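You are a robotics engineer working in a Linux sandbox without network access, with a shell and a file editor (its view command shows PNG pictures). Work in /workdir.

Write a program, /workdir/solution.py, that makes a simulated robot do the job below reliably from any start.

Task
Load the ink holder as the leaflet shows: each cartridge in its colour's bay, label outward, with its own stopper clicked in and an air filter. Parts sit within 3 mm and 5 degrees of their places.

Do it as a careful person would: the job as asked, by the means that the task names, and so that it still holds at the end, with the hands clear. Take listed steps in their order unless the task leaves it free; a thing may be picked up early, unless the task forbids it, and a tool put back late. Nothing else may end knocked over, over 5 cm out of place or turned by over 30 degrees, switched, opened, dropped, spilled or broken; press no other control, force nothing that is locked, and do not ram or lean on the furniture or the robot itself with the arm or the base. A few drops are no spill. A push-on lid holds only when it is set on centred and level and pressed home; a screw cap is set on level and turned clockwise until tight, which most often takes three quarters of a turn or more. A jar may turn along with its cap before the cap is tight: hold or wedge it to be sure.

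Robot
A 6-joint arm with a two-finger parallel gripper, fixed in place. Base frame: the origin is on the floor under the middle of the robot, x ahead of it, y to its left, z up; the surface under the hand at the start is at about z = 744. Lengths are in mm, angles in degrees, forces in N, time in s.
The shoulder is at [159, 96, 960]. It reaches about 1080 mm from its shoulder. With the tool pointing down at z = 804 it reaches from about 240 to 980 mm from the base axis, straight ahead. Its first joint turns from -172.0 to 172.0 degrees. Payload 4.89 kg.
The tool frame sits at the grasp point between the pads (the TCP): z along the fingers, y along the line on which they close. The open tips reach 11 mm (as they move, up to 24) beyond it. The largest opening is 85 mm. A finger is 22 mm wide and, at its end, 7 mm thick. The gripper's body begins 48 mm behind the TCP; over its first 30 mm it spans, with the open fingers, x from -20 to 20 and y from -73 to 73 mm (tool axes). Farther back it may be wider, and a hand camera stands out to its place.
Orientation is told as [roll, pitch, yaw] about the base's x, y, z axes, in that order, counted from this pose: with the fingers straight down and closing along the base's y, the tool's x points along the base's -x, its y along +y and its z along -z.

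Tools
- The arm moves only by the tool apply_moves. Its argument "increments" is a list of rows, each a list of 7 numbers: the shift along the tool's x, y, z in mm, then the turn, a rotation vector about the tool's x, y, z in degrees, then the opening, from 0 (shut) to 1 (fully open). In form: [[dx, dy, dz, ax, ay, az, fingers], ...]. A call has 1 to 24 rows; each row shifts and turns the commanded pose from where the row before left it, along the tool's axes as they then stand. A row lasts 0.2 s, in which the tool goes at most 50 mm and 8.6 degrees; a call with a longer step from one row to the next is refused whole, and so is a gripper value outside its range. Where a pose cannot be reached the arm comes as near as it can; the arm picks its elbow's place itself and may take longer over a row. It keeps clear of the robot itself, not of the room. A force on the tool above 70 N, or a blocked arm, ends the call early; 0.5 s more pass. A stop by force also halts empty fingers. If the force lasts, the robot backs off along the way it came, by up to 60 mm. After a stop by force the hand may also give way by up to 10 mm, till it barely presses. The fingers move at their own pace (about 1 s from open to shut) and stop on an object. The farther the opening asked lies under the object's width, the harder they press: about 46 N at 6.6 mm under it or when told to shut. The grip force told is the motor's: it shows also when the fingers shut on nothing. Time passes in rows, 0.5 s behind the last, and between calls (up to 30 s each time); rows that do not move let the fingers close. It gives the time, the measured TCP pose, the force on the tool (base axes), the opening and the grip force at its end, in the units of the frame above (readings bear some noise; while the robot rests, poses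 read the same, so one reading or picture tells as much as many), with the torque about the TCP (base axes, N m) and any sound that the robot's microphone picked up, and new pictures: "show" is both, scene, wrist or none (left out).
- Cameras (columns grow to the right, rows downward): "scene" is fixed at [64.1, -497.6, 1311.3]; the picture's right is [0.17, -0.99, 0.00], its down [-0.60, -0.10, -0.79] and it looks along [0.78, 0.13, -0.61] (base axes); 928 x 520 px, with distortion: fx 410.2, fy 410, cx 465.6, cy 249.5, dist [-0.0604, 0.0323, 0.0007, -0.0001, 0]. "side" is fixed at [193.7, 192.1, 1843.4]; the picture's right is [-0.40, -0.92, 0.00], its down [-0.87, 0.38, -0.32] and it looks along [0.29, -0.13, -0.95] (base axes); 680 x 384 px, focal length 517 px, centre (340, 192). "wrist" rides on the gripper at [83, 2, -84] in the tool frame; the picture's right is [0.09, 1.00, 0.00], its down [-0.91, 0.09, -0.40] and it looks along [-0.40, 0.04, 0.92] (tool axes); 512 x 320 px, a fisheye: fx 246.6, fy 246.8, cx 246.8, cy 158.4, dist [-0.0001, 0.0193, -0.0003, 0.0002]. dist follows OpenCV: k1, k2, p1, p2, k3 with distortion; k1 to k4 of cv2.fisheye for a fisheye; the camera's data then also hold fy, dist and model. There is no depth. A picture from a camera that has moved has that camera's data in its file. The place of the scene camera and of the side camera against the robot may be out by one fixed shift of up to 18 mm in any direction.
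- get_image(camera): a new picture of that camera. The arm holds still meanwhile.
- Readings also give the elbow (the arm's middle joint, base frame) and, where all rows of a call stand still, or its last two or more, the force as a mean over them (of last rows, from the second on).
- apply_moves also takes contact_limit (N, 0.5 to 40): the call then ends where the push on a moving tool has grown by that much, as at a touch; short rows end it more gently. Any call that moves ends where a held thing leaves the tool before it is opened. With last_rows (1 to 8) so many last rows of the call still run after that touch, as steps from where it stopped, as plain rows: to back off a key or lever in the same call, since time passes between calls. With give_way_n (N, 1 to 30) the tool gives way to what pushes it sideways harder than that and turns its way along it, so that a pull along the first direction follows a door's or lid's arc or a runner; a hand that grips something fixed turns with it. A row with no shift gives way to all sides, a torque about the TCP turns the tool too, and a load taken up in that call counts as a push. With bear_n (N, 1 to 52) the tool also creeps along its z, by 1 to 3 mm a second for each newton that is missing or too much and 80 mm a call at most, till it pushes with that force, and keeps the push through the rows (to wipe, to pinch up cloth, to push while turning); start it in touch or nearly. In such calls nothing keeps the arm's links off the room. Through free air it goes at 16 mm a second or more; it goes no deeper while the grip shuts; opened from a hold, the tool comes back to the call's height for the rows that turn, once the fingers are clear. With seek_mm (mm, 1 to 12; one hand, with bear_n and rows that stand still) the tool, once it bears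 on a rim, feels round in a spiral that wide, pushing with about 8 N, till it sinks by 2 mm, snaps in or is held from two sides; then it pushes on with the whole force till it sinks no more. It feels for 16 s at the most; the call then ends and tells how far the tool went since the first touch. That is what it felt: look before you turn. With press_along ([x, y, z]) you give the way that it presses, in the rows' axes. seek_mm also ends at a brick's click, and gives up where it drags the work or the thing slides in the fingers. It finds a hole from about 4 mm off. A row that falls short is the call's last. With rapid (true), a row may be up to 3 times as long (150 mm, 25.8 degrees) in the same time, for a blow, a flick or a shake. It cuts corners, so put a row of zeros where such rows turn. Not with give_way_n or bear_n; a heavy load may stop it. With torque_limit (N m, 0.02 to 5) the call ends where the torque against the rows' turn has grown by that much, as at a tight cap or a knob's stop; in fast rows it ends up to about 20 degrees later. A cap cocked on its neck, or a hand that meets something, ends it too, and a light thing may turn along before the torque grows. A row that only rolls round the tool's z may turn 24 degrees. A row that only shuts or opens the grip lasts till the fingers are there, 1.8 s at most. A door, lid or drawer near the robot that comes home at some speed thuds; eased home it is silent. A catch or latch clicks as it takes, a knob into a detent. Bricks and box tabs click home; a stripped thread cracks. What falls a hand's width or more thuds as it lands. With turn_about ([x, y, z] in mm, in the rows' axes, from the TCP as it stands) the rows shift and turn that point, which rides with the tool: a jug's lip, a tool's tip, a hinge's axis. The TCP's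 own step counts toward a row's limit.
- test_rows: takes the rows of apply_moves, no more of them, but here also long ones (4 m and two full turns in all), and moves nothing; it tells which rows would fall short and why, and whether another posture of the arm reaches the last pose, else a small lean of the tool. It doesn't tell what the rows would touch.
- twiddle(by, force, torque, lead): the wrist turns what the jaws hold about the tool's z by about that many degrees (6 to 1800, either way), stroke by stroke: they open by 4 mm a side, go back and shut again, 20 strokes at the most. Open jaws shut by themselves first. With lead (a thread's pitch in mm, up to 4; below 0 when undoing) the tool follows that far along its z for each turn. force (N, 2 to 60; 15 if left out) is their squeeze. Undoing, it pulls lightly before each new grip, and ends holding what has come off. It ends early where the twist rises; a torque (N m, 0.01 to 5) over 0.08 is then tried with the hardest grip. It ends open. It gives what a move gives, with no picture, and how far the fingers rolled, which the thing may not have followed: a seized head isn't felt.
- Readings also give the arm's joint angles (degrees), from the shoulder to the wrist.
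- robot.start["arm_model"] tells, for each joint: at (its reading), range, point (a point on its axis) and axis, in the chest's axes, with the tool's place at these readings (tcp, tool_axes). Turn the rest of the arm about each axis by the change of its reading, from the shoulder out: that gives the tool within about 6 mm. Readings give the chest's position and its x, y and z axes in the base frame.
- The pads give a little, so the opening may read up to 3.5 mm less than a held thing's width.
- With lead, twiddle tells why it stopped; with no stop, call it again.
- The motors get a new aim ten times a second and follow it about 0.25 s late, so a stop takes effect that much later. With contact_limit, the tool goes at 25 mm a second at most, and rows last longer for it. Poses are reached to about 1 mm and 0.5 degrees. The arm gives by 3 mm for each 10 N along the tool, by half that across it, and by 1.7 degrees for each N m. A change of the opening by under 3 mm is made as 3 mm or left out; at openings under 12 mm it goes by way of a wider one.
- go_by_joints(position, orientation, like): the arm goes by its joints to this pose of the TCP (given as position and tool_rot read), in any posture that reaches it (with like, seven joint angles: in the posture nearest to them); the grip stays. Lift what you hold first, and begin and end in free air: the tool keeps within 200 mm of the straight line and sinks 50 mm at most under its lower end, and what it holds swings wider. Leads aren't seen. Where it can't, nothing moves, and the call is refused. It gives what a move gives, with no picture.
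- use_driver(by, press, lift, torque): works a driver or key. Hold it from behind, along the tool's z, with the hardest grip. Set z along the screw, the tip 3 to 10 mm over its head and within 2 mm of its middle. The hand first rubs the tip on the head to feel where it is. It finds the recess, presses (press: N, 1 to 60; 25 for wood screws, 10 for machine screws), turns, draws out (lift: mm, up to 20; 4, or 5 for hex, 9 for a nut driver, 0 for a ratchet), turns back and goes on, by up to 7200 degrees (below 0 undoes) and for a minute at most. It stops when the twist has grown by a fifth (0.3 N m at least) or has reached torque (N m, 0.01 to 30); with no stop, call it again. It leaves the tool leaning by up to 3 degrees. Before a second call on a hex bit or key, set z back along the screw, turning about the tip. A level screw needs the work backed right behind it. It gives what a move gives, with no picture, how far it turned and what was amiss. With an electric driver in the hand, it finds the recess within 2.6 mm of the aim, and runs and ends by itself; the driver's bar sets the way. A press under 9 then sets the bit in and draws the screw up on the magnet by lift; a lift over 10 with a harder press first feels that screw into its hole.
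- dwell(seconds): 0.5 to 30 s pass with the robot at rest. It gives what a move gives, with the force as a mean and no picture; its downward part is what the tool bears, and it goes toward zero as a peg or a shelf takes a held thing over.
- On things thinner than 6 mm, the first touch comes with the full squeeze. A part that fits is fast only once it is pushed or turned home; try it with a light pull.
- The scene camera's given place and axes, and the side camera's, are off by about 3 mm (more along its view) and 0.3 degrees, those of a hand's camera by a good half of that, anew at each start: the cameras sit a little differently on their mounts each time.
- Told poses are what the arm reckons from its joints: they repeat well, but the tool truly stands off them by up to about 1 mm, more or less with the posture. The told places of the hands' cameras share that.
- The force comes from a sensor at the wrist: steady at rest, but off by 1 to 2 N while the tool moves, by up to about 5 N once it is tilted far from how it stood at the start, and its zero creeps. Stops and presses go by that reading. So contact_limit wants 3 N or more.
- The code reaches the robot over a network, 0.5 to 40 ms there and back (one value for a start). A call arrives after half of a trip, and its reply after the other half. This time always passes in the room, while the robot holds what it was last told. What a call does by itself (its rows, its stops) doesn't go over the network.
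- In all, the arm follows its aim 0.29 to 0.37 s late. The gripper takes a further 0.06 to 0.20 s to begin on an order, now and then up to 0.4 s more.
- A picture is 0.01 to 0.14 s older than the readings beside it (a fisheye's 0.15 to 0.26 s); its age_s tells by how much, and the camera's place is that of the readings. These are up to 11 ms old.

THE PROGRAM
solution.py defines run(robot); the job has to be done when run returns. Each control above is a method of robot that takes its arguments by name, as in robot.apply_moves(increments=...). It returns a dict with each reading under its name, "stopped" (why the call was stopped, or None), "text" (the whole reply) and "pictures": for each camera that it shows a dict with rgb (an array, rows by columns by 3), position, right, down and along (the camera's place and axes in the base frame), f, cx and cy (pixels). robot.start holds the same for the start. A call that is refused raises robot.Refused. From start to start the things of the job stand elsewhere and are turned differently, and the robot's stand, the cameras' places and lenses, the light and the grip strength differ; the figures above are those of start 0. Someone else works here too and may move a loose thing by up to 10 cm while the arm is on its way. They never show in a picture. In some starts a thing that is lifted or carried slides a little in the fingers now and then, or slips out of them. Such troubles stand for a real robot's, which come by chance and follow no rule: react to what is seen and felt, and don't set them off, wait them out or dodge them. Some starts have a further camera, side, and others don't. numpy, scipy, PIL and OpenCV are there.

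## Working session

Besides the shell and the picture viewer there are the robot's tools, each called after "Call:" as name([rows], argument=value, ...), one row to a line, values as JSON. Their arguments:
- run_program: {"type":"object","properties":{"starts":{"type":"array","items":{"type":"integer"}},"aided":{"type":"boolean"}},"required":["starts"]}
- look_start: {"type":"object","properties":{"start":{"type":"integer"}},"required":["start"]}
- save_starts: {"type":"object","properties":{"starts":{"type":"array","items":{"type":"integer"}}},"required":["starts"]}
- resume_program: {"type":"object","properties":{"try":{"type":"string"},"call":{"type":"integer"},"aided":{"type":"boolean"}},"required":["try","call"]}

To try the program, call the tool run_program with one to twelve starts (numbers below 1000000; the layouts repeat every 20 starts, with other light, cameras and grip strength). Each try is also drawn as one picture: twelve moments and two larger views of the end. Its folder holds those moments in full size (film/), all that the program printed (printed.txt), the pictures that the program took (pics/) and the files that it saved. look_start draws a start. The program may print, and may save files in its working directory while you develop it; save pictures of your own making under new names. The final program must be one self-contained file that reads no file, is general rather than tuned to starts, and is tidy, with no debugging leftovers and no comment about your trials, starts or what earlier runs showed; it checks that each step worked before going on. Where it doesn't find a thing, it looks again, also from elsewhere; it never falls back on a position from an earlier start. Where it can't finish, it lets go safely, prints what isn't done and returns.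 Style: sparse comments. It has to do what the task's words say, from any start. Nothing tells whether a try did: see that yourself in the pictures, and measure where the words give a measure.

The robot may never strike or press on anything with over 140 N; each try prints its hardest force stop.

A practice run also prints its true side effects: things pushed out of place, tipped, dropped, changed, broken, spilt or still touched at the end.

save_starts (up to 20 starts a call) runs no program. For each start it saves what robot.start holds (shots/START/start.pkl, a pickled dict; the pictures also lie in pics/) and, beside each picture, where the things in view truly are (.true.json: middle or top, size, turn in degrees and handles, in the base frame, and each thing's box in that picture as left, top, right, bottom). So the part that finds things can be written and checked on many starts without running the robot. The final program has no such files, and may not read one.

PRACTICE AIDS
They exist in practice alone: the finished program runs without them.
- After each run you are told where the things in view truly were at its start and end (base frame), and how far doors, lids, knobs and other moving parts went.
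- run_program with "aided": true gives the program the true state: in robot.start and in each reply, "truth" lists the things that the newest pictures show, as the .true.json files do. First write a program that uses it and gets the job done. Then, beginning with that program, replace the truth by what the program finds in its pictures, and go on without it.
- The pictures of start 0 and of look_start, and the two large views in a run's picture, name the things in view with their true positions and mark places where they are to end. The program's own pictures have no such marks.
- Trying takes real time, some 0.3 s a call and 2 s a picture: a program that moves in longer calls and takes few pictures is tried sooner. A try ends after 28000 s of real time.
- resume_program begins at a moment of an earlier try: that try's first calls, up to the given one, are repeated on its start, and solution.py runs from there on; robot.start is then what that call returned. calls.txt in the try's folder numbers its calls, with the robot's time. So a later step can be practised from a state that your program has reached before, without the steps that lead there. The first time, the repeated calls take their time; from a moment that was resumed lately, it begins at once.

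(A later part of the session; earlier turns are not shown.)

```bash
cd /workdir && ls && md5sum solution.py final_038.py && cat mk.sh && ls src && wc -l src/* && diff -r src src_038 | head -300
```

```text
__pycache__
base.py
cam.py
chk.py
data
dev.py
e1.py
ed.py
emb.py
ends.py
final_032.py
final_035.py
final_038.py
lg.sh
lint.py
m1.py
m2.py
m3.py
mk.sh
mkres.py
mont.py
moved.py
o1.txt
o2.txt
pics
q.py
runs
shots
show.py
sl.sh
solution.py
src
src_021
src_023
src_028
src_030
src_031
src_032
src_034
src_035
src_038
start0
survey.py
t1.py
t10.py
t11.py
t12.py
t2.py
t20.py
t21.py
t22.py
t23.py
t24.py
t25.py
t26.py
t3.py
t4.py
t5.py
t6.py
t7.py
t8.py
t9.py
t_cal.py
t_cal2.py
t_dist.py
t_hold.py
t_mos.py
v
2c4b7e92294fca158b624592b9ca6f61  solution.py
2c4b7e92294fca158b624592b9ca6f61  final_038.py
#!/bin/bash
# ./mk.sh -> debug build; ./mk.sh final -> clean build; ./mk.sh x_foo -> debug build + experiment
cd /workdir
if [ "$1" = final ]; then cat src/[a-v]_*.py | grep -v '#DBG' > solution.py
elif [ -n "$1" ]; then cat src/[a-w]_*.py src/$1.py > solution.py
else cat src/[a-w]_*.py > solution.py; fi
python -m py_compile solution.py
a_geom.py
b_arm.py
c_edges.py
d_holder.py
e_cartridge.py
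f_small.py
g_room.py
g_tumbled.py
h_plan.py
j_hand.py
k_eyes.py
m_job.py
w_dbg.py
x_chaos.py
x_close.py
x_collect.py
x_exp.py
x_reach.py
x_run.py
   170 src/a_geom.py
   185 src/b_arm.py
    61 src/c_edges.py
    66 src/d_holder.py
   148 src/e_cartridge.py
   185 src/f_small.py
   215 src/g_room.py
    79 src/g_tumbled.py
   287 src/h_plan.py
   197 src/j_hand.py
   223 src/k_eyes.py
   246 src/m_job.py
    38 src/w_dbg.py
    23 src/x_chaos.py
    28 src/x_close.py
    39 src/x_collect.py
    67 src/x_exp.py
    34 src/x_reach.py
    18 src/x_run.py
  2309 total
diff -r src/g_room.py src_038/g_room.py
73c73
<     found = [Box([0, -220, 0], [20, 220, 310], leaflet @ Pose(R=turn("y", 27)))]
---
>     found = [Box([0, -220, 0], [20, 220, 310], leaflet @ Pose(R=turn("y", 22)))]
diff -r src/g_tumbled.py src_038/g_tumbled.py
66c66
<     for R in (turn("y", 90) @ turn("z", 90), turn("y", 90), turn("y", 180)):
---
>     for R in (turn("y", 90) @ turn("z", 90), turn("y", 90)):
71c71
<             layers.append(np.maximum(1 - colour_gaps(image - white), 0))
---
>             layers.append(np.maximum(1 - colour_gaps(image - white)[..., colours].min(-1), 0))
73,77c73,74
<         for colour in colours:
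<             likeness = consensus([layer[..., colour] for layer in layers], known, 0.3)
<             places, _ = peaks(ndimage.gaussian_filter(likeness, 4), xs, ys, 40, 0.1)
<             on_holder = np.all(np.abs(places) < HOLDER[:2] / 2, 1)
<             yield from (Pose([*place, size[2] / 2], R) for place in (*places[on_holder][:1], *places[~on_holder][:3]))
---
>         places, _ = peaks(ndimage.gaussian_filter(consensus(layers, known, 0.3), 4), xs, ys, 40, 0.1)
>         yield from (Pose([*place, size[2] / 2], R) for place in places[:len(colours)])
diff -r src/h_plan.py src_038/h_plan.py
272c272
<     def dragging(self, thing, failures=0):
---
>     def dragging(self, thing):
276c276
<         tips = lattice(np.arange(-11, 12), np.arange(-7, 8), [tip_reach(0)])
---
>         top = np.r_[thing.middle[:2], floor_under(thing.middle + 100 * UP, thing.boxes())]
279,280c279
<         ways = np.roll(ways[:3], -failures, 0)
<         for way, (lean, yaw) in itertools.product(ways, lattice([0, 15, 30], np.arange(0, 360, 30))):
---
>         for way, (lean, yaw) in itertools.product(ways[:3], lattice([0, 15, 30], np.arange(0, 360, 30))):
282,283c281
<             above = Pose(thing.middle + 100 * UP - R @ [11 * np.sign(lean), 0, tip_reach(0)], R)
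<             tool = above.shifted(UP * (floor_under(above(tips), thing.boxes()) - above(tips)[:, 2]).max())
---
>             tool = Pose(top - R @ [11 * np.sign(lean), 0, tip_reach(0)], R)
diff -r src/j_hand.py src_038/j_hand.py
68,70c68,69
<         landed = 1 < self.lower(tool.shifted(-7 * UP), 14) < 14
<         log('drag', way, 'landed', arm.tool.p - tool.p) #DBG
<         if landed:
---
>         left = self.lower(tool.shifted(-5 * UP), 12)
>         if 1 < left < 12:
72c71
<         log('drag end', arm.tool.p - tool.p, arm.force) #DBG
---
>         log('drag', way, 'left %.1f' % left, arm.tool.p - tool.p, arm.force) #DBG
74,75d72
<         if not landed:
<             raise Setback("the fingers did not land on it")
diff -r src/k_eyes.py src_038/k_eyes.py
148,156c148,151
<     def inspect(self, thing, count=2, shifts=(0,)):
<         """Measures a thing from near by, at each shift from its known place in turn. It is struck off if not there."""
<         known = thing.pose
<         for shift in shifts:
<             thing.pose = known.shifted(shift)
<             there = self.inspect_cartridge(thing, count) if thing.kind == "cartridge" else self.inspect_part(thing)
<             if there:
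<                 break
<         else:
---
>     def inspect(self, thing, count=2):
>         """Measures a thing from near by. It is struck off the list if it is not there."""
>         there = self.inspect_cartridge(thing, count) if thing.kind == "cartridge" else self.inspect_part(thing)
>         if not there:
158c153
<             self.empty_places.append(known.p)
---
>             self.empty_places.append(thing.pose.p)
diff -r src/m_job.py src_038/m_job.py
149c149
<         dragging = self.planner.dragging(thing, failures) if grasp is None or (failures > 4 and failures % 2) else None
---
>         dragging = self.planner.dragging(thing) if grasp is None or (failures > 4 and failures % 2) else None
154c154
<             self.scout.inspect(thing, shifts=np.outer([1, 0, 0.5], way))
---
>             thing.pose = thing.pose.shifted(way)
```

View /workdir/v/ends_039.png

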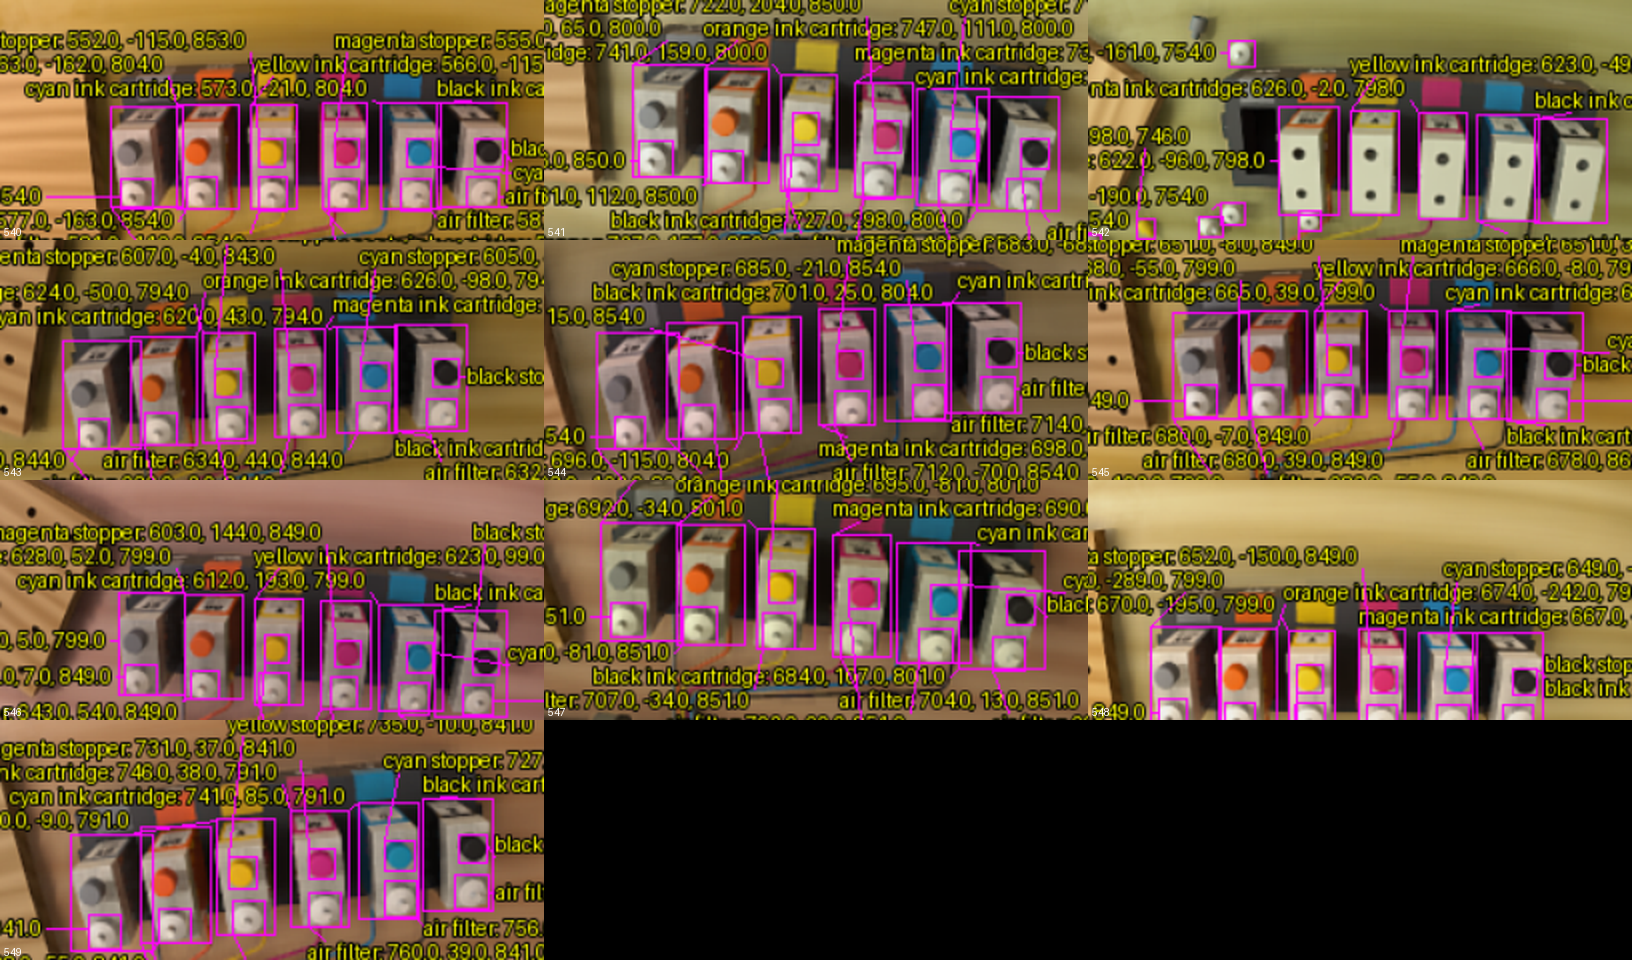

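```bash
cd /workdir && cat src/g_tumbled.py src/k_eyes.py && cat ed.py && cat t26.py
```

```text
class Wireframe:
    """Scores poses of a cartridge, given by middles and quaternions, by how its edges run along the pictures'."""
    MIDDLE = -CARTRIDGE[2] / 2 * UP

    def __init__(self, views, place, boxes):
        self.views, self.fields = views, []
        self.edges = cartridge_frame(16) - self.MIDDLE
        self.outward = np.trunc(self.edges[:, 0] / CARTRIDGE * 2.001)
        for view in views:
            rows, columns = view.covered.shape
            pixels = lattice(np.arange(rows), np.arange(columns))[:, ::-1].reshape(rows, columns, 2)
            before = view.pose.p + view.ray(pixels[::4, ::4]) * (length(place - view.pose.p) - 25)
            behind = cv2.resize(np.uint8(hidden(view.pose.p, before, boxes)), (columns, rows))
            in_sight = view.shows(pixels) & (behind == 0)
            field = edge_field(cv2.GaussianBlur(tones(view.rgb), (0, 0), 0.8))
            sharp = np.float32(np.dstack([field * in_sight[..., None], in_sight]))
            self.fields.append((sharp, cv2.GaussianBlur(sharp, (0, 0), 3.0)))

    def score(self, middles, quaternions, rough):
        R, met, seen, facing_all = Rotation.from_quat(quaternions).as_matrix(), 0, 0, 0
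        points = middles[:, None] + self.edges.reshape(-1, 3) @ R.swapaxes(1, 2)
        for view, fields in zip(self.views, self.fields):
            eyes = (view.pose.p - middles)[:, None] @ R
            facing = np.any((eyes - self.edges[:, 0]) * self.outward > 0, -1)
            pixels = view.project(points)
            doubled = -((pixels[:, 1::2] - pixels[:, ::2]) @ [1, 1j]) ** 2
            field = sample(fields[int(rough)], pixels[:, ::2]) * facing[..., None]
            met += ((field[..., 0] * doubled.real + field[..., 1] * doubled.imag) / (abs(doubled) + 1e-12)).sum(1)
            seen, facing_all = seen + field[..., 2].sum(1), facing_all + facing.sum(1)
        sunk = np.maximum(np.abs(R[:, 2]) @ CARTRIDGE / 2 - middles[:, 2] - 2, 0)
        return met / (0.6 * seen + 0.4 * facing_all + 1) - 0.01 * sunk

    def fit(self, guesses):
        quaternions = Rotation.from_matrix([guess.R for guess in guesses]).as_quat()
        score, middle, quaternion = climb(self.score, np.array([guess.p for guess in guesses]), quaternions, 1.5)
        return score, Pose(middle, Rotation.from_quat(quaternion).as_matrix())


def fit_fallen(views, near, boxes):
    """A cartridge lying anyhow near a pose of its middle: (score, pose, tone or None)."""
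    random, count = np.random.default_rng(0), 12000
    angles = random.uniform(0, 360, (count, 3))
    angles[:, :2] = np.where(random.random((count, 2)) < 0.7, np.round(angles[:, :2] / 90) * 90, angles[:, :2])
    turns = Rotation.from_euler("zyz", angles, degrees=True)
    middles = near.p + random.normal(size=(count, 3)) * 13
    support = floor_under(circle(near.p + 60 * UP, 30)[:, 0], boxes).max()
    propped = support * np.clip(random.uniform(-1, 1.5, count), 0, 1)
    middles[:, 2] = propped + np.abs(turns.as_matrix()[:, 2]) @ CARTRIDGE / 2
    wires = Wireframe(views, near.p, boxes)
    order = np.argsort(-wires.score(middles, turns.as_quat(), True))[:150]
    _, rough = wires.fit([near] + [Pose(*guess) for guess in zip(middles[order], turns[order].as_matrix())])
    mistakable = [rough @ Pose(z * UP, turn("x", flip)) for z, flip in lattice([-CAP, 0, CAP] * 3, [0, 180])]
    score, pose = wires.fit(mistakable)
    alike = [pose @ Pose(R=turn("xz", flips)) @ Pose(-wires.MIDDLE) for flips in lattice([0, 180], [0, 180])]
    seen = [body_tone(views, pose, boxes) for pose in alike]
    darkest = np.argmin([-0.1 if tone is None else tone[0] for tone in seen])
    overlap = -clearance(pose(Box(-CARTRIDGE / 2, CARTRIDGE / 2).surface(10)), boxes)
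    return score - 0.015 * max(overlap - 4, 0), alike[darkest], seen[darkest]


def spot_fallen(views, colours, white, boxes):
    """Poses of middles near which a fallen cartridge of these colours may lie, by its colour and its outline."""
    xs, ys = (np.arange(low, high, 4.0) for low, high in zip(*BENCH))
    for R in (turn("y", 90) @ turn("z", 90), turn("y", 90), turn("y", 180)):
        size = np.abs(R @ CARTRIDGE)
        layers, known = [], []
        for view in views:
            image, shown = plan_view(view, tones(view.rgb), Pose(size * UP), xs, ys)
            layers.append(np.maximum(1 - colour_gaps(image - white), 0))
            known.append(shown & overlooked(view, xs, ys, size[2], boxes))
        for colour in colours:
            likeness = consensus([layer[..., colour] for layer in layers], known, 0.3)
            places, _ = peaks(ndimage.gaussian_filter(likeness, 4), xs, ys, 40, 0.1)
            on_holder = np.all(np.abs(places) < HOLDER[:2] / 2, 1)
            yield from (Pose([*place, size[2] / 2], R) for place in (*places[on_holder][:1], *places[~on_holder][:3]))
        face = spot_outline(views, outline(rectangle([0, 0, 0], size), 2), size[2], *BENCH, range(0, 180, 3), boxes)
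        yield face @ Pose(-size * UP / 2, R)


class Scout:
    """Finds the holder and the loose things with the hand's camera, and keeps the room's list of them."""

    def __init__(self, hand):
        self.hand, self.arm, self.room = hand, hand.arm, hand.room
        self.surveys, self.white, self.empty_places = 0, None, []

    def find_holder(self):
        arm = self.arm
        for x, y in ((560, 0), (500, -120), (620, 120), (460, 60), (660, -80)):
            arm.move(Pose([x, y, 1120], tool_axes(0)))
            score, holder = spot_holder(arm.look(), 744 + HOLDER[2])
            if score < 0.62:
                continue
            views = []
            for ahead, yaw, lean in ((-10, 0, 0), (-60, 0, 25), (20, 0, -20), (0, 90, 0), (0, -90, 0), (0, -150, 0)):
                tool = holder @ Pose([ahead, 0, 172], tool_axes(yaw, lean))
                arm.move(*arm.between(arm.aim, tool, 39, by_joints=True))
                views.append(arm.look())
            holder, mount, share = fit_holder(views, holder, arm.mount)
            log('holder', score, share, holder.p) #DBG
            if share > 0.4:
                arm.mount = mount
                arm.work_in(holder)
                return
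        raise Setback("the holder was not found")

    def survey(self):
        """Pictures of the whole bench, each time from other places."""
        ahead, aside = ((0, 0), (-25, 70), (15, -40), (-50, 35))[self.surveys % 4]
        self.surveys += 1
        views = []
        out, back = range(-440, 441, 146), range(400, -501, -150)
        for x, lean, ys in ((-170, -10, out), (-15, -10, back), (135, 0, out)):
            for y in ys:
                tool = self.room.within_reach(Pose([x + ahead, min(y + aside, 470), 230], tool_axes(0, lean)))
                views += [self.hand.look_from(tool)] if tool else []
        return views

    def search(self):
        views, room = self.survey(), self.room
        room.things = [thing for thing in room.things if thing.done]
        if self.white is None:
            room.fixed = fixtures() + find_furnishings(views)
        self.note_cartridges(views)
        self.note_fallen(views)
        self.note_parts(views)
        log('search', [(t.kind[0], t.colour, *np.round(t.pose.p).astype(int).tolist(), round(t.tilt)) for t in room.things if not t.done]) #DBG

    def count(self, kind):
        return sum(thing.kind == kind for thing in self.room.things)

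    def note_cartridges(self, views):
        room, found = self.room, []
        for floor in (0, BAY_FLOOR, BOARD[2], HOLDER[2]):
            for pose in find_tops(views, *BENCH, floor + CARTRIDGE[2]) if self.count("cartridge") < 6 else []:
                middle = pose([[0, 0, -CARTRIDGE[2] / 2]])
                feet = pose(lattice([-22, 0, 22], [-9, 9], [-CARTRIDGE[2] / 2]))
                if clearance(middle, room.boxes()) > 10 and abs(floor_under(feet, room.fixed).max() - floor) < 6:
                    found.append(Thing("cartridge", pose))
                    room.things.append(found[-1])
        if self.white is None and found:
            tops = [(view, thing.pose(lattice([-4, 0, 4], [-8, 0, 8], [0]))) for thing in found for view in views]
            self.white = np.median([tone_at(view, top) for view, top in tops if view.shows(view.project(top)).all()], 0)
        for thing in found:
            thing.tone = body_tone(views, thing.pose, room.boxes(thing))
            if thing.tone is None or np.diff(np.sort(colour_gaps(thing.tone)))[0] < 0.35:
                thing.tone = body_tone(views + self.side_views(thing), thing.pose, room.boxes(thing))
                log('sides', thing.pose.p, thing.tone is not None and colour_gaps(thing.tone) * 10) #DBG
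        self.name_colours("cartridge")

    def side_views(self, cartridge):
        boxes, middle, views = self.room.boxes(cartridge), cartridge.middle, []
        for side in (0, 90, -90):
            eyes = [middle + cartridge.pose.R @ turn("yz", [slant, side + aside]) @ UP * distance
                    for slant, aside, distance in lattice([48, 41], [0, 20, -20], [260, 330])]
            tool = self.room.viewpoint(middle, [eye for eye in eyes if not hidden(eye, middle, boxes)])
            views += [self.hand.look_from(tool)] if tool else []
        return views

    def note_fallen(self, views):
        room = self.room
        known = [thing.colour for thing in room.things if thing.kind == "cartridge"]
        missing = [k for k, colour in enumerate(COLOURS) if colour not in known]
        if len(known) >= 6 or self.white is None:
            return
        boxes, fits = room.boxes(), []
        where_lost = [tool.at_height(50) for tool in self.hand.losses[-1:]]
        for near in (*where_lost, *spot_fallen(views, missing, self.white, boxes)):
            nearest = nearest_views(views, near.p + 20 * UP, 20, 5, boxes)
            if len(nearest) > 1:
                score, pose, tone = fit_fallen(nearest, near, boxes)
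                log('fallen?', near.p, '%.2f' % score, pose.p, pose.R[:, 2], tone) #DBG
                if tone is None:
                    tone = self.part_tone(nearest, pose(-75 * UP))
                fits.append((score - 0.2 * colour_gaps(tone)[missing].min(), Thing("cartridge", pose, tone)))
        for score, thing in best_first(fits):
            if score > 0.25 and self.count("cartridge") < 6 and clearance(thing.middle[None], room.boxes()) > 8:
                room.things.append(thing)
        self.name_colours("cartridge")

    def note_parts(self, views):
        room, boxes, fits = self.room, self.room.boxes(), []
        for place in spot_parts(views, boxes)[:20 + 15 * min(self.surveys, 4)]:
            nearest = nearest_views(views, place, 14, 5, boxes)
            if nearest:
                score, *fit = fit_resting(nearest, place, floor_under(place, boxes), boxes)
                fits.append((score - 0.12 / len(nearest) ** 2, *fit, nearest))
        log('fits', ' '.join('%s%.0f' % (f[1][0], 100 * f[0]) for f in sorted(fits, key=lambda fit: -fit[0])[:20])) #DBG
        for score, kind, middle, axis, nearest in best_first(fits):
            apart = all(length(middle - thing.pose.p) > 13 for thing in room.things)
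            doubtful = self.count(kind) >= 6 or any(length(middle - place) < 10 for place in self.empty_places)
            if apart and score > (0.53 if doubtful else max(0.34, 0.48 - 0.04 * self.surveys)):
                room.things.append(Thing(kind, along_axis(middle, axis), self.part_tone(nearest, middle)))
        self.name_colours("stopper")

    def part_tone(self, views, middle):
        tone = np.median([tone_at(view, middle + lattice(*[[-3, 0, 3]] * 3)) for view in views], 0)
        return None if self.white is None else tone - self.white

    def name_colours(self, kind):
        """Shares out the wanted colours among the loose things of a kind, except where one could be mistaken."""
        things = [thing for thing in self.room.things if thing.kind == kind]
        placed = [thing.colour for thing in things if thing.done]
        wanted = [k for k, colour in enumerate(COLOURS) if colour not in placed]
        loose = [thing for thing in things if not thing.done and thing.tone is not None]
        for thing in loose:
            thing.colour = None
        gaps = colour_gaps(np.reshape([thing.tone for thing in loose], (-1, 3)))[:, wanted]
        rows, columns = linear_sum_assignment(np.minimum(gaps, 1.2))
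        doubt = 0.6 if kind == "cartridge" and len(things) == 6 else 0.35
        for row, column in zip(rows, columns):
            unfound = np.delete(gaps[row], columns)
            if gaps[row, column] < min(1.2, gaps[row].min() + doubt, *(unfound - 0.3)):
                loose[row].colour = COLOURS[wanted[column]]

    def views_of(self, thing, place, count, earlier=()):
        views = list(earlier)
        for _ in range(count):
            tool = self.room.vantage(place, thing, views)
            if tool is None:
                raise Setback("there is no room to look at it")
            views.append(self.hand.look_from(tool))
        return views

    def inspect(self, thing, count=2, shifts=(0,)):
        """Measures a thing from near by, at each shift from its known place in turn. It is struck off if not there."""
        known = thing.pose
        for shift in shifts:
            thing.pose = known.shifted(shift)
            there = self.inspect_cartridge(thing, count) if thing.kind == "cartridge" else self.inspect_part(thing)
            if there:
                break
        else:
            self.room.things.remove(thing)
            self.empty_places.append(known.p)
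        self.name_colours("stopper")
        dbg_error(self.arm, thing, there) #DBG
        return there

    def inspect_cartridge(self, thing, count):
        place, boxes, views = thing.pose.p, self.room.boxes(thing), []
        for more in (count, 1) if thing.tilt < 3 else ():
            views = self.views_of(thing, place, more, views)
            for top in find_tops(views, place - 50, place + 50, place[2]):
                if length(top.p - place) < 12:
                    thing.pose = top
                    return True
        views = views or self.views_of(thing, thing.middle + 15 * UP, 3)
        score, pose, tone = fit_fallen(views, Pose(thing.middle, thing.pose.R), boxes)
        log('  fallen %.2f' % score, pose.p - place, tone) #DBG
        if score < 0.38 or (tone is not None and thing.colour and colour_gaps(tone)[COLOURS.index(thing.colour)] > 0.9):
            return False
        thing.pose = pose
        return True

    def inspect_part(self, thing):
        place, boxes, views = thing.pose.p, self.room.boxes(thing), []
        for count, enough in ((2, 0.62), (1, 0.52), (1, 0.44)):
            views = self.views_of(thing, place, count, views)
            score, kind, middle, axis = fit_resting(views, place, floor_under(place, boxes), boxes)
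            log('  fit', kind, '%.2f' % score, middle - place, level=2) #DBG
            apart = all(length(middle - other.pose.p) > 11 for other in self.room.things if other is not thing)
            if score > enough and apart:
                thing.kind, thing.pose, thing.tone = kind, along_axis(middle, axis), self.part_tone(views, middle)
                return True
        return False

    def odd_bays(self):
        """The bays that do not look empty."""
        views, R = [], tool_axes(0, -10)
        for y in BAY_Y:
            tools = (Pose([BAY_X, y, z] - R @ self.arm.mount.p, R) for z in range(170, 400, 10))
            views.append(self.hand.look_from(next(
                tool for tool in tools if clearance(tool(self.room.hand(FULL_OPENING)), self.room.boxes()) > 12)))
        log('bays', bay_oddness(views)) #DBG
        return BAY_Y[bay_oddness(views) > 0.16]

    def check_grip(self):
        """Measures the held thing anew in the fingers; it may have slid."""
        thing, grasp, view = self.hand.held, self.hand.grasp, self.arm.look()
        self.hand.check(True)
        expected = view.tool @ grasp.in_hand
        if thing.kind == "cartridge":
            closing, edges = np.abs(grasp.in_hand.R[1]), cartridge_edges(expected.local(view.pose.p))
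            play = np.r_[9 - 8.7 * closing, 0.1 + 9 * closing]
            pose, share = max((fit_edges([view], expected.shifted(-slid * UP), *edges, (8, 4, 2, 2), play)
                               for slid in (0, 6, 12, 18)), key=lambda fit: fit[1])
        else:
            along = unit(np.cross(view.tool.R[:, 1], expected.p - view.pose.p))
            shifts = np.arange(-8, 8, 0.2)
            met, _ = Patch(view, expected.p).match(SHAPES[thing.kind], expected.p + np.outer(shifts, along),
                                                   np.tile(expected.R[:, 2], (len(shifts), 1)), False)
            share, shift = met.max(), shifts[(met - 0.01 * abs(shifts)).argmax()]
            pose = expected.shifted(view.tool.R[:, 2] * shift / (along @ view.tool.R[:, 2]) * (abs(shift) > 1))
        seen = view.tool.inverse() @ pose
        log('  grip %.2f' % share, seen.p - grasp.in_hand.p, to_rotvec(seen.R @ grasp.in_hand.R.T), self.arm.width, 'true', dbg_inhand(self.arm, thing, expected)) #DBG
        unrecognised = thing.kind == "cartridge" and share < 0.45
        if unrecognised or (abs(grasp.lean_for()) > 30 and length(seen.p - grasp.in_hand.p) > 3.5):
            raise Setback("it has slid in the fingers")
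        grasp.in_hand = seen
def sub(path, *pairs):
    path='/workdir/src/'+path+'.py'; s=open(path).read()
    for a,b in zip(pairs[::2],pairs[1::2]):
        assert s.count(a)==1,(path,s.count(a),a[:80]); s=s.replace(a,b)
    open(path,'w').write(s)
def span(path, a, b, new):
    """replace from marker a up to (not including) marker b (None = end)"""
    path='/workdir/src/'+path+'.py'; s=open(path).read(); assert s.count(a)==1,(path,s.count(a),a); i=s.index(a); j=len(s) if b is None else s.index(b,i+1)
    open(path,'w').write(s[:i]+new+s[j:])
from t21 import *
import dev,re
LOG=[]; dev.log=lambda *a,**k:LOG.append(a)
for s in map(int,sys.argv[1:]):
    V=loadV(f'041_start{s}'); runs=surveys(V)
    lines=open(f'runs/041_start{s}/log.txt').read().splitlines()
    done=[(float(l.split()[0]),l.split()[3]) for l in lines if 'DONE cartridge' in l]
    drops=[(float(l.split()[0]),np.array(l[l.index('[')+1:-1].split(),float)) for l in lines if 'CHAOS' in l]
    r=FakeRobot(); r.start=pickle.load(open(f'shots/{s%20}/start.pkl','rb')); job=Job(r); job.scout.note_parts=lambda v:None
    for S in runs[:4]:
        def sv(): job.scout.surveys+=1; return S
        job.room.things=[]
        for t,c in done:
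            if t<S[0].clock: th=Thing('cartridge',Pose(place_of('cartridge',c))); th.colour=c; th.done=True; job.room.things.append(th)
        job.hand.losses=[Pose(p) for t,p in drops if t<S[0].clock]
        job.scout.survey=sv; job.scout.side_views=lambda t:V[V.index(S[-1])+1:][:3]; LOG.clear(); t0=time.time(); job.scout.search()
        T={t['name'].split()[0]:t for v in S for t in v.truth if 'cartridge' in t['name']}
        for c,t in T.items():
            if t['tilt']>3 or c=='black':
                f=min((x for x in job.room.things if x.kind=='cartridge'),key=lambda x:length(x.middle-t['centre']))
                sc=[l[2] for l in LOG if l[0]=='fallen?' and length(l[3]-f.pose.p)<.01]
                print(s,round(S[0].clock),c,t['centre'].round(),t['tilt'],'->',f.colour,'err %.0f'%length(f.middle-t['centre']),round(f.tilt),sc[:1],'%.0fs'%(time.time()-t0))
        print('   found',[(x.colour,x.middle.round(),round(x.tilt)) for x in job.room.things if x.kind=='cartridge' and x.tilt>3])
        if s==562: print('   near',[(l[1].round(),l[2],l[3].round(),l[5]) for l in LOG if l[0]=='fallen?' and length(l[1][:2]-[-61,205])<70])
```

```bash
cd /workdir && cat src/m_job.py && cat src/j_hand.py
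```

```text
def place_of(kind, colour, cartridge=None):
    top = cartridge.pose if cartridge else Pose([BAY_X, BAY_Y[COLOURS.index(colour)], SEATED_Z])
    return top.p if kind == "cartridge" else top([PORT_X[kind], 0, SHAPES[kind].half])


class Job:
    def __init__(self, robot):
        self.arm = Arm(robot)
        self.room = Room(self.arm)
        self.planner = Planner(self.room)
        self.hand = Hand(self.arm, self.room)
        self.scout = Scout(self.hand)
        self.fitted = {kind: {} for kind in STEPS}
        self.tried_places = []

    def lacking(self, kind):
        return [colour for colour in COLOURS if colour not in self.fitted[kind]]

    def work(self):
        self.scout.find_holder()
        self.take_stock()
        self.attempt(self.clear_bays)
        if any(self.scout.count(kind) < len(COLOURS) for kind in STEPS):
            self.take_stock()
        for kind in (*STEPS, "filter"):
            self.fit_all(kind)
            if self.lacking("cartridge"):
                return

    def take_stock(self):
        """Finds the loose things and fetches out the small parts that a loaded holder would hem in."""
        self.attempt(self.scout.search)
        for part in [thing for thing in self.room.things if thing.kind != "cartridge"]:
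            for failures in range(3):
                if part in self.room.things and self.failures(part) == failures:
                    self.attempt(self.fetch_out, part)

    def attempt(self, step, *arguments):
        try:
            step(*arguments)
            return True
        except Setback as setback:
            print(f"Setback: {setback}.")
            self.free_hand()
            return False

    def free_hand(self):
        """Sets down what is still held, on a free spot or else right below."""
        for way in (self.set_aside, self.set_aside, self.hand.put_down_here):
            if self.hand.held:
                with contextlib.suppress(Setback):
                    way()

    def set_aside(self):
        tool = self.planner.setting(self.hand.held, self.hand.grasp)
        if tool is None:
            raise Setback("there is no room to set it down")
        self.hand.put_down(tool)

    def clear_bays(self):
        for y in self.scout.odd_bays():
            self.attempt(self.clear_bay, y)

    def clear_bay(self, y):
        while (overhang := self.hand.fish(y)) is not None:
            tool, deep = self.arm.tool, 8 - overhang
            stray = Thing("filter", along_axis(tool([0, 0, tip_reach(self.arm.width) - deep]), tool.R[:, 0]))
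            self.hand.held, self.hand.grasp = stray, Grasp(stray, tool.R, stray.pose.p, 0, deep, False)
            self.set_aside()
            self.scout.inspect(stray)

    def hemmed_in(self, part):
        """Whether the hand cannot take a part straight to its port once the steps before it are done."""
        earlier = [Thing(kind, Pose(place_of(kind, colour)))
                   for kind in STEPS[:STEPS.index(part.kind)] for colour in COLOURS]
        self.room.things += earlier
        grasp = self.planner.grasp_to_insert(part, place_of(part.kind, part.colour or COLOURS[2]))
        del self.room.things[-len(earlier):]
        return grasp is None

    def fetch_out(self, part):
        if self.hemmed_in(part) and self.scout.inspect(part) and self.hemmed_in(part):
            self.shift(part)

    def next_thing(self, kind):
        """The loose thing whose turn it is; cartridges go in the leaflet's order."""
        wanted = {"cartridge": self.lacking(kind)[:1], "filter": [None], "stopper": self.lacking(kind)}[kind]
        loose = [thing for thing in self.room.things
                 if thing.kind == kind and not thing.done and thing.colour in wanted and thing.tries < 4]
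        return min(loose, default=None, key=lambda thing: (
            thing.tries // 3, wanted.index(thing.colour), length(thing.pose.p - self.arm.tool.p)))

    def fit_all(self, kind):
        searches = 0
        while self.lacking(kind):
            thing, lacking = self.next_thing(kind), len(self.lacking(kind))
            if thing and (searches or self.scout.count(kind) >= len(COLOURS)):
                self.attempt(self.advance, thing)
                searches *= len(self.lacking(kind)) == lacking
            elif searches < 5:
                searches += 1
                self.attempt(self.scout.search)
            else:
                return

    def advance(self, thing):
        """Puts a thing in its place, or else where it can be gripped better."""
        kind = thing.kind
        thing.tries += 1
        there = self.scout.inspect(thing)
        colour = self.lacking(kind)[0] if kind == "filter" else thing.colour
        if not there or thing.kind != kind or colour is None:
            return
        goal = place_of(kind, colour, self.fitted["cartridge"].get(colour))
        if not thing.sits_at(goal):
            grasp = self.planner.grasp_to_insert(thing, goal) if self.failures(thing) < 3 else None
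            if grasp is None:
                return self.shift(thing)
            self.take(thing, grasp)
            (self.seat if kind == "cartridge" else self.plug)(thing, goal)
        if kind != "cartridge":
            self.press_home(thing, goal)
        thing.done, self.fitted[kind][colour] = True, thing
        log('DONE', kind, colour) #DBG

    def failures(self, thing):
        """How often the hand has tried in vain to move a thing from where it lies."""
        return sum(length(place - thing.middle) < 8 for place in self.tried_places)

    def take(self, thing, grasp):
        self.tried_places.append(thing.middle)
        try:
            self.hand.take(thing, grasp)
        except Setback:
            self.planner.failed.append(grasp.tool)
            raise
        self.tried_places = [place for place in self.tried_places if length(place - thing.middle) >= 8]

    def shift(self, thing):
        """Moves a thing to where there is more room; where gripping keeps failing, dragging takes turns with it."""
        failures = self.failures(thing)
        grasp = self.planner.grasp_to_shift(thing, failures > 1)
        if grasp is None and self.make_room(thing):
            if not self.scout.inspect(thing):
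                return
            grasp = self.planner.grasp_to_shift(thing, failures > 1)
        dragging = self.planner.dragging(thing, failures) if grasp is None or (failures > 4 and failures % 2) else None
        if dragging:
            tool, way = dragging
            self.tried_places.append(thing.middle)
            self.hand.drag(tool, way)
            self.scout.inspect(thing, shifts=np.outer([1, 0, 0.5], way))
        elif grasp:
            self.take(thing, grasp)
            self.set_aside()
        else:
            raise Setback(f"there is no room to grip a {thing.kind}")

    def make_room(self, thing):
        """Sets aside the loose things that keep the hand from a thing. False if none was moved."""
        moved = False
        for other in self.planner.blockers(thing):
            grasp = self.scout.inspect(other) and self.planner.grasp_to_shift(other)
            if grasp:
                self.take(other, grasp)
                self.set_aside()
                moved = True
        return moved

    def bring(self, thing, goal, depth):
        """Carries the held thing to just above its opening. Gives the tool's pose with the thing in place."""
        def insertion():
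            tool = self.planner.insertion(thing, self.hand.grasp, goal)
            if tool is None:
                raise Setback("it lies badly in the fingers")
            return tool
        self.hand.go_over(insertion().shifted((depth + 6) * UP))
        self.scout.check_grip()
        tool = insertion()
        self.hand.lower(tool.shifted((depth + 4) * UP), 0)
        return tool

    def seat(self, cartridge, goal):
        depth = HOLDER[2] - BAY_FLOOR
        tool = self.bring(cartridge, goal, depth)
        self.hand.feel_in(tool, depth)
        left = self.hand.lower(self.arm.aim.at_height(tool.p[2] - 3), limit=10) - 3
        log('  seat left %.1f' % left, self.arm.force) #DBG
        if left > 11:
            self.set_aside()
            self.clear_bay(goal[1])
            raise Setback("the cartridge did not reach its bay's floor")
        self.hand.let_go(6)
        cartridge.pose = Pose(goal)
        if not self.scout.inspect(cartridge, 1) or not cartridge.sits_at(goal):
            raise Setback("the cartridge does not sit right")

    def plug(self, part, goal):
        arm, hand, shape = self.arm, self.hand, SHAPES[part.kind]
        tool = self.bring(part, goal, shape.stem)
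        entry = min(hand.grasp.overhang(part, tool.R), shape.stem)
        arm.heard.clear()
        bottom = tool.shifted((shape.stem - entry) * UP)
        hand.feel_in(bottom, entry)
        hand.lower(arm.aim.at_height(bottom.p[2] - 3), 15, limit=12 if part.kind == "filter" else 4)
        log('  plug left %.1f' % (arm.tool.p[2] - bottom.p[2]), arm.force, swing_and_yaw(tool.R)[1]) #DBG
        hand.let_go(7)
        part.pose = Pose(goal)

    def press_home(self, part, goal):
        arm, hand = self.arm, self.hand
        top = Pose(goal + (SHAPES[part.kind].top + tip_reach(0)) * UP, tool_axes(0))
        hand.go_over(top)
        arm.jaws(0)
        left = hand.lower(top.shifted(-2 * UP), 10) - 2
        if part.kind == "stopper":
            pressed = left < 4 and hand.push(60, 4, lambda: any("snap" in line for line in arm.heard))
        else:
            pressed = left < 11 and hand.push(40, max(left, 0) + 4)
        height = arm.tool.p[2] - top.p[2]
        log('  press touch %.1f end %.1f' % (left, height), arm.force, arm.heard) #DBG
        arm.move(arm.aim.shifted(40 * UP), step=15)
        if not (pressed and -3.5 < height < 2):
            raise Setback(f"the {part.kind} did not go home")

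    def withdraw(self):
        self.free_hand()
        with contextlib.suppress(Setback):
            self.arm.move(self.arm.aim.shifted(60 * UP))
        if self.scout.surveys:
            self.hand.go_over(self.room.within_reach(Pose([-40, 0, 320], tool_axes(0))))
            self.hand.set_jaws(FULL_OPENING)


def run(robot):
    job = Job(robot)
    for step in (job.work, job.withdraw):
        try:
            step()
        except (Setback, robot.Refused) as trouble:
            print(f"Gave up: {trouble}.")
    dbg_end(job) #DBG
    undone = [f"{kind} for {', '.join(job.lacking(kind))}" for kind in STEPS if job.lacking(kind)]
    print(f"Not done: {'; '.join(undone)}." if undone else "The holder is loaded.")


class Hand:
    """Travels, grips, feels and presses."""

    def __init__(self, arm, room):
        self.arm, self.room = arm, room
        self.held = self.grasp = None
        self.losses = []

    def check(self, moved):
        reason = self.arm.reply["stopped"]
        if self.held and (self.arm.width if moved else self.arm.jaws(0)) < 2.5:
            self.held = None
            self.losses.append(self.arm.tool)
            raise Setback("it slipped out of the fingers")
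        if not moved:
            raise Setback(f"the arm {reason}")

    def go_over(self, target):
        arm = self.arm
        body = self.room.hand(round(arm.width))
        if self.held:
            body = np.r_[body, self.grasp.in_hand(self.held.points)]
        route = self.room.route(arm.aim, target, body, self.room.boxes(), low=bool(self.held))
        way, step = (route, 22 if self.held.kind == "cartridge" else 12) if self.held else (route[::2], 48)
        self.check(arm.move(route[0], *way, route[-1], step=step))

    def look_from(self, tool):
        self.set_jaws(FULL_OPENING)
        self.go_over(tool)
        if length(self.arm.aim.p - tool.p) > 3:
            self.check(self.arm.move(tool, step=25))
        return self.arm.look()

    def set_jaws(self, opening):
        """Rises till the empty fingers can move freely, and sets them."""
        arm = self.arm
        if opening != arm.asked:
            swept = np.concatenate([self.room.hand(round(width)) for width in np.linspace(arm.width, opening, 3)])
            clear = self.room.route(arm.aim, arm.aim, swept, self.room.boxes(), low=False)[0]
            if clear.p[2] > arm.aim.p[2] + 3:
                arm.move(clear)
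            arm.jaws(opening)

    def lower(self, target, gently=8.0, limit=4.0):
        """Goes down to the target or to the first touch, the last stretch slowly. Gives the height left."""
        arm, near = self.arm, target.shifted(gently * UP)
        if arm.aim.p[2] < near.p[2] + 2 or arm.move(near, step=4.5, contact_limit=limit + 1):
            arm.move(target, step=1.5, contact_limit=limit)
        self.check(True)
        return arm.tool.p[2] - target.p[2]

    def close(self):
        """Shuts the fingers in steps, so that they cannot wedge a thing hard against another. Gives their width."""
        arm, opening = self.arm, self.arm.asked
        while arm.asked > 0:
            arm.jaws(0 if arm.width > arm.asked + 3 or arm.asked < 14 else arm.asked - 10)
            if length(arm.force) > 30:
                arm.jaws(opening)
                raise Setback("the fingers jammed")
        return arm.width

    def drag(self, tool, way):
        arm = self.arm
        self.set_jaws(0)
        self.go_over(tool)
        landed = 1 < self.lower(tool.shifted(-7 * UP), 14) < 14
        log('drag', way, 'landed', arm.tool.p - tool.p) #DBG
        if landed:
            arm.move(arm.aim.shifted(way), step=4, bear_n=5, press_along=arm.downward())
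        log('drag end', arm.tool.p - tool.p, arm.force) #DBG
        arm.move(arm.aim.shifted(30 * UP), step=10)
        if not landed:
            raise Setback("the fingers did not land on it")

    def take(self, thing, grasp):
        arm, closing = self.arm, grasp.tool.R[:, 1]
        before = grasp.tool.shifted(25 * unit(UP - closing * closing[2]))
        self.set_jaws(grasp.opening)
        self.go_over(before)
        if abs(closing[2]) > 0.05:
            self.lower(before, 0)
        beyond = 2.5 * (grasp.overhang(thing, grasp.tool.R) < 0.5)
        left = self.lower(grasp.tool.shifted(-beyond * UP), 0 if thing.kind == "cartridge" else 10) - beyond
        if left > 3.5:
            log('met', left, arm.tool.p, swing_and_yaw(arm.tool.R), arm.force, arm.reply['stopped']) #DBG
            tips = arm.tool(self.room.hand(grasp.opening))[:, 2].min()
            thing.sill = tips + 1 if tips < 6 else thing.sill
            raise Setback("the fingers met something")
        in_hand = arm.tool.shifted(-UP * (left if beyond and left < 1.2 else 0)).inverse() @ thing.pose
        width = self.close()
        log('take', thing.kind, thing.colour, 'sq', grasp.square, 'lean', round(grasp.lean_for()), 'hold %.1f' % grasp.hold, grasp.in_hand.p, '->', in_hand.p, 'left %.1f' % left, 'open', grasp.opening, 'w', width, arm.reply['grip_force']) #DBG
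        if width < 2.5 or (grasp.square and not -2.0 < width - grasp.width < 1.5):
            arm.jaws(grasp.opening)
            raise Setback("the fingers did not close on it as planned")
        grasp.in_hand = Pose(in_hand.p * [1, 0, 1] + grasp.in_hand.p * [0, 1, 0], grasp.in_hand.R)
        self.held, self.grasp = thing, grasp
        self.room.things.remove(thing)

    def let_go(self, gap):
        thing, self.held = self.held, None
        thing.pose = self.arm.tool @ self.grasp.in_hand
        self.room.things.append(thing)
        self.arm.jaws(self.arm.width + gap)
        self.arm.move(self.arm.aim.shifted(30 * UP), step=10)

    def put_down(self, tool):
        self.go_over(tool)
        self.lower(tool.shifted(-0.5 * UP))
        log('put down', tool.p, 'left %.1f' % (self.arm.tool.p[2] - tool.p[2]), self.arm.width) #DBG
        thing = self.held
        self.let_go(12)
        thing.pose = thing.pose.shifted(-UP * thing.pose(thing.points)[:, 2].min())

    def put_down_here(self):
        try:
            self.arm.move(self.arm.aim.at_height(tip_reach(self.arm.width)), step=3, contact_limit=4)
        finally:
            self.let_go(8)

    def feel_in(self, bottom, depth):
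        """Lowers the held thing into an opening of this depth, feeling round for it if it lands on the rim."""
        arm = self.arm
        for reach in (3, 6, None):
            left = self.lower(Pose([*arm.aim.p[:2], bottom.p[2] + max(0, depth - 6)], bottom.R), 10) + max(0, depth - 6)
            log('  feel', reach, 'left %.1f of %.1f' % (left, depth), arm.tool.p - bottom.p, arm.force, arm.width) #DBG
            if left < depth - 2.5:
                return
            if reach:
                arm.send([arm.aim] * 2, bear_n=8, seek_mm=reach, press_along=arm.downward())
                log('  seek', arm.tool.p - bottom.p, arm.force) #DBG
        raise Setback("it did not find the opening")

    def push(self, force, farthest, until=lambda: False):
        """Presses down step by step. False if nothing resists with that force within so many millimetres."""
        arm, start, felt = self.arm, self.arm.tool.p[2], 0.0
        for _ in range(25):
            if until() or felt > force - 2:
                return True
            if start - arm.tool.p[2] > farthest:
                break
            arm.move(arm.aim.shifted(-np.clip(0.3 * (force - felt), 1, 6) * UP), step=2)
            felt = arm.rest()[2]
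            log('   push %.1f' % (start - arm.tool.p[2]), arm.force, arm.heard, level=2) #DBG
        return until()

    def roomiest(self, tools, opening):
        boxes = [box for box in self.room.boxes() if box.top > 60]
        return max(tools, key=lambda tool: clearance(tool(self.room.hand(opening)), boxes, 60))

    def fish(self, y):
        """Grips a stray part in a bay by feel. Gives how far it may hang below the fingers; None for an empty bay."""
        arm = self.arm
        middle = [BAY_X, y, BAY_FLOOR + tip_reach(20) + 1.5]
        floor = self.roomiest([Pose(middle, tool_axes(yaw)) for yaw in (90, -90)], 27)
        for stroke in range(16):
            self.set_jaws(20)
            self.go_over(floor)
            left = self.lower(floor.shifted(24 * UP), 10) + 24
            if not arm.reply["stopped"]:
                arm.jaws(27)
                floor = floor.shifted([np.sign(arm.force[0]) * 0.6 * (abs(arm.force[0]) > 2.5), 0, 0])
                left = self.lower(floor, 30)
            if left > 3:
                arm.move(arm.aim.shifted(-2 * UP))
                arm.rest()
                pressed = arm.moment[1]
                arm.move(arm.aim.shifted(3.5 * UP))
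                arm.rest()
                end = 1 if pressed < arm.moment[1] else -1
                log('  fish moments', pressed * 1000, arm.moment[1] * 1000) #DBG
            self.close()
            log('fish left %.1f' % left, arm.force, arm.width) #DBG
            arm.move(floor.shifted(38 * UP), step=8)
            if arm.width > 2.5 or (left <= 3 and not arm.reply["stopped"]):
                return max(left, 0) if arm.width > 2.5 else None
            if left > 3:
                self.rake(y, end, (0, 18)[stroke % 2])
        raise Setback("a stray part does not come out of its bay")

    def rake(self, y, end, slant):
        """Straddles the wall at one end of a bay and draws the inner finger towards the bay's middle."""
        arm, opening = self.arm, 50 - 8 * end
        corner = np.array([BAY_X + end * (BAY[0] / 2 - 0.7), y, BAY_FLOOR + 2 + 7 * np.sin(np.radians(slant))])
        turns = [turn("y", -end * slant) @ tool_axes(yaw) for yaw in (90, -90)]
        tools = [Pose(corner - R @ [0, -end * np.sign(R[0, 1]) * opening / 2, tip_reach(opening)], R) for R in turns]
        floor = self.roomiest(tools, opening)
        self.set_jaws(opening)
        self.go_over(floor.shifted([-3 * end, 0, 0]))
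        if self.lower(floor.shifted([-3 * end, 0, 26]), 0) < 2:
            arm.move(floor.shifted(26 * UP))
            left = self.lower(floor, 30)
            arm.move(arm.aim.shifted(-1.5 * (left > 2) * UP))
            arm.move(arm.aim.shifted([-9 * end, 0, 0]), step=1.5, contact_limit=15)
            log('  rake', end, slant, 'left %.1f' % left, arm.tool.p - floor.p, arm.force) #DBG
        arm.move(arm.aim.at_height(floor.p[2] + 45), step=8)
```

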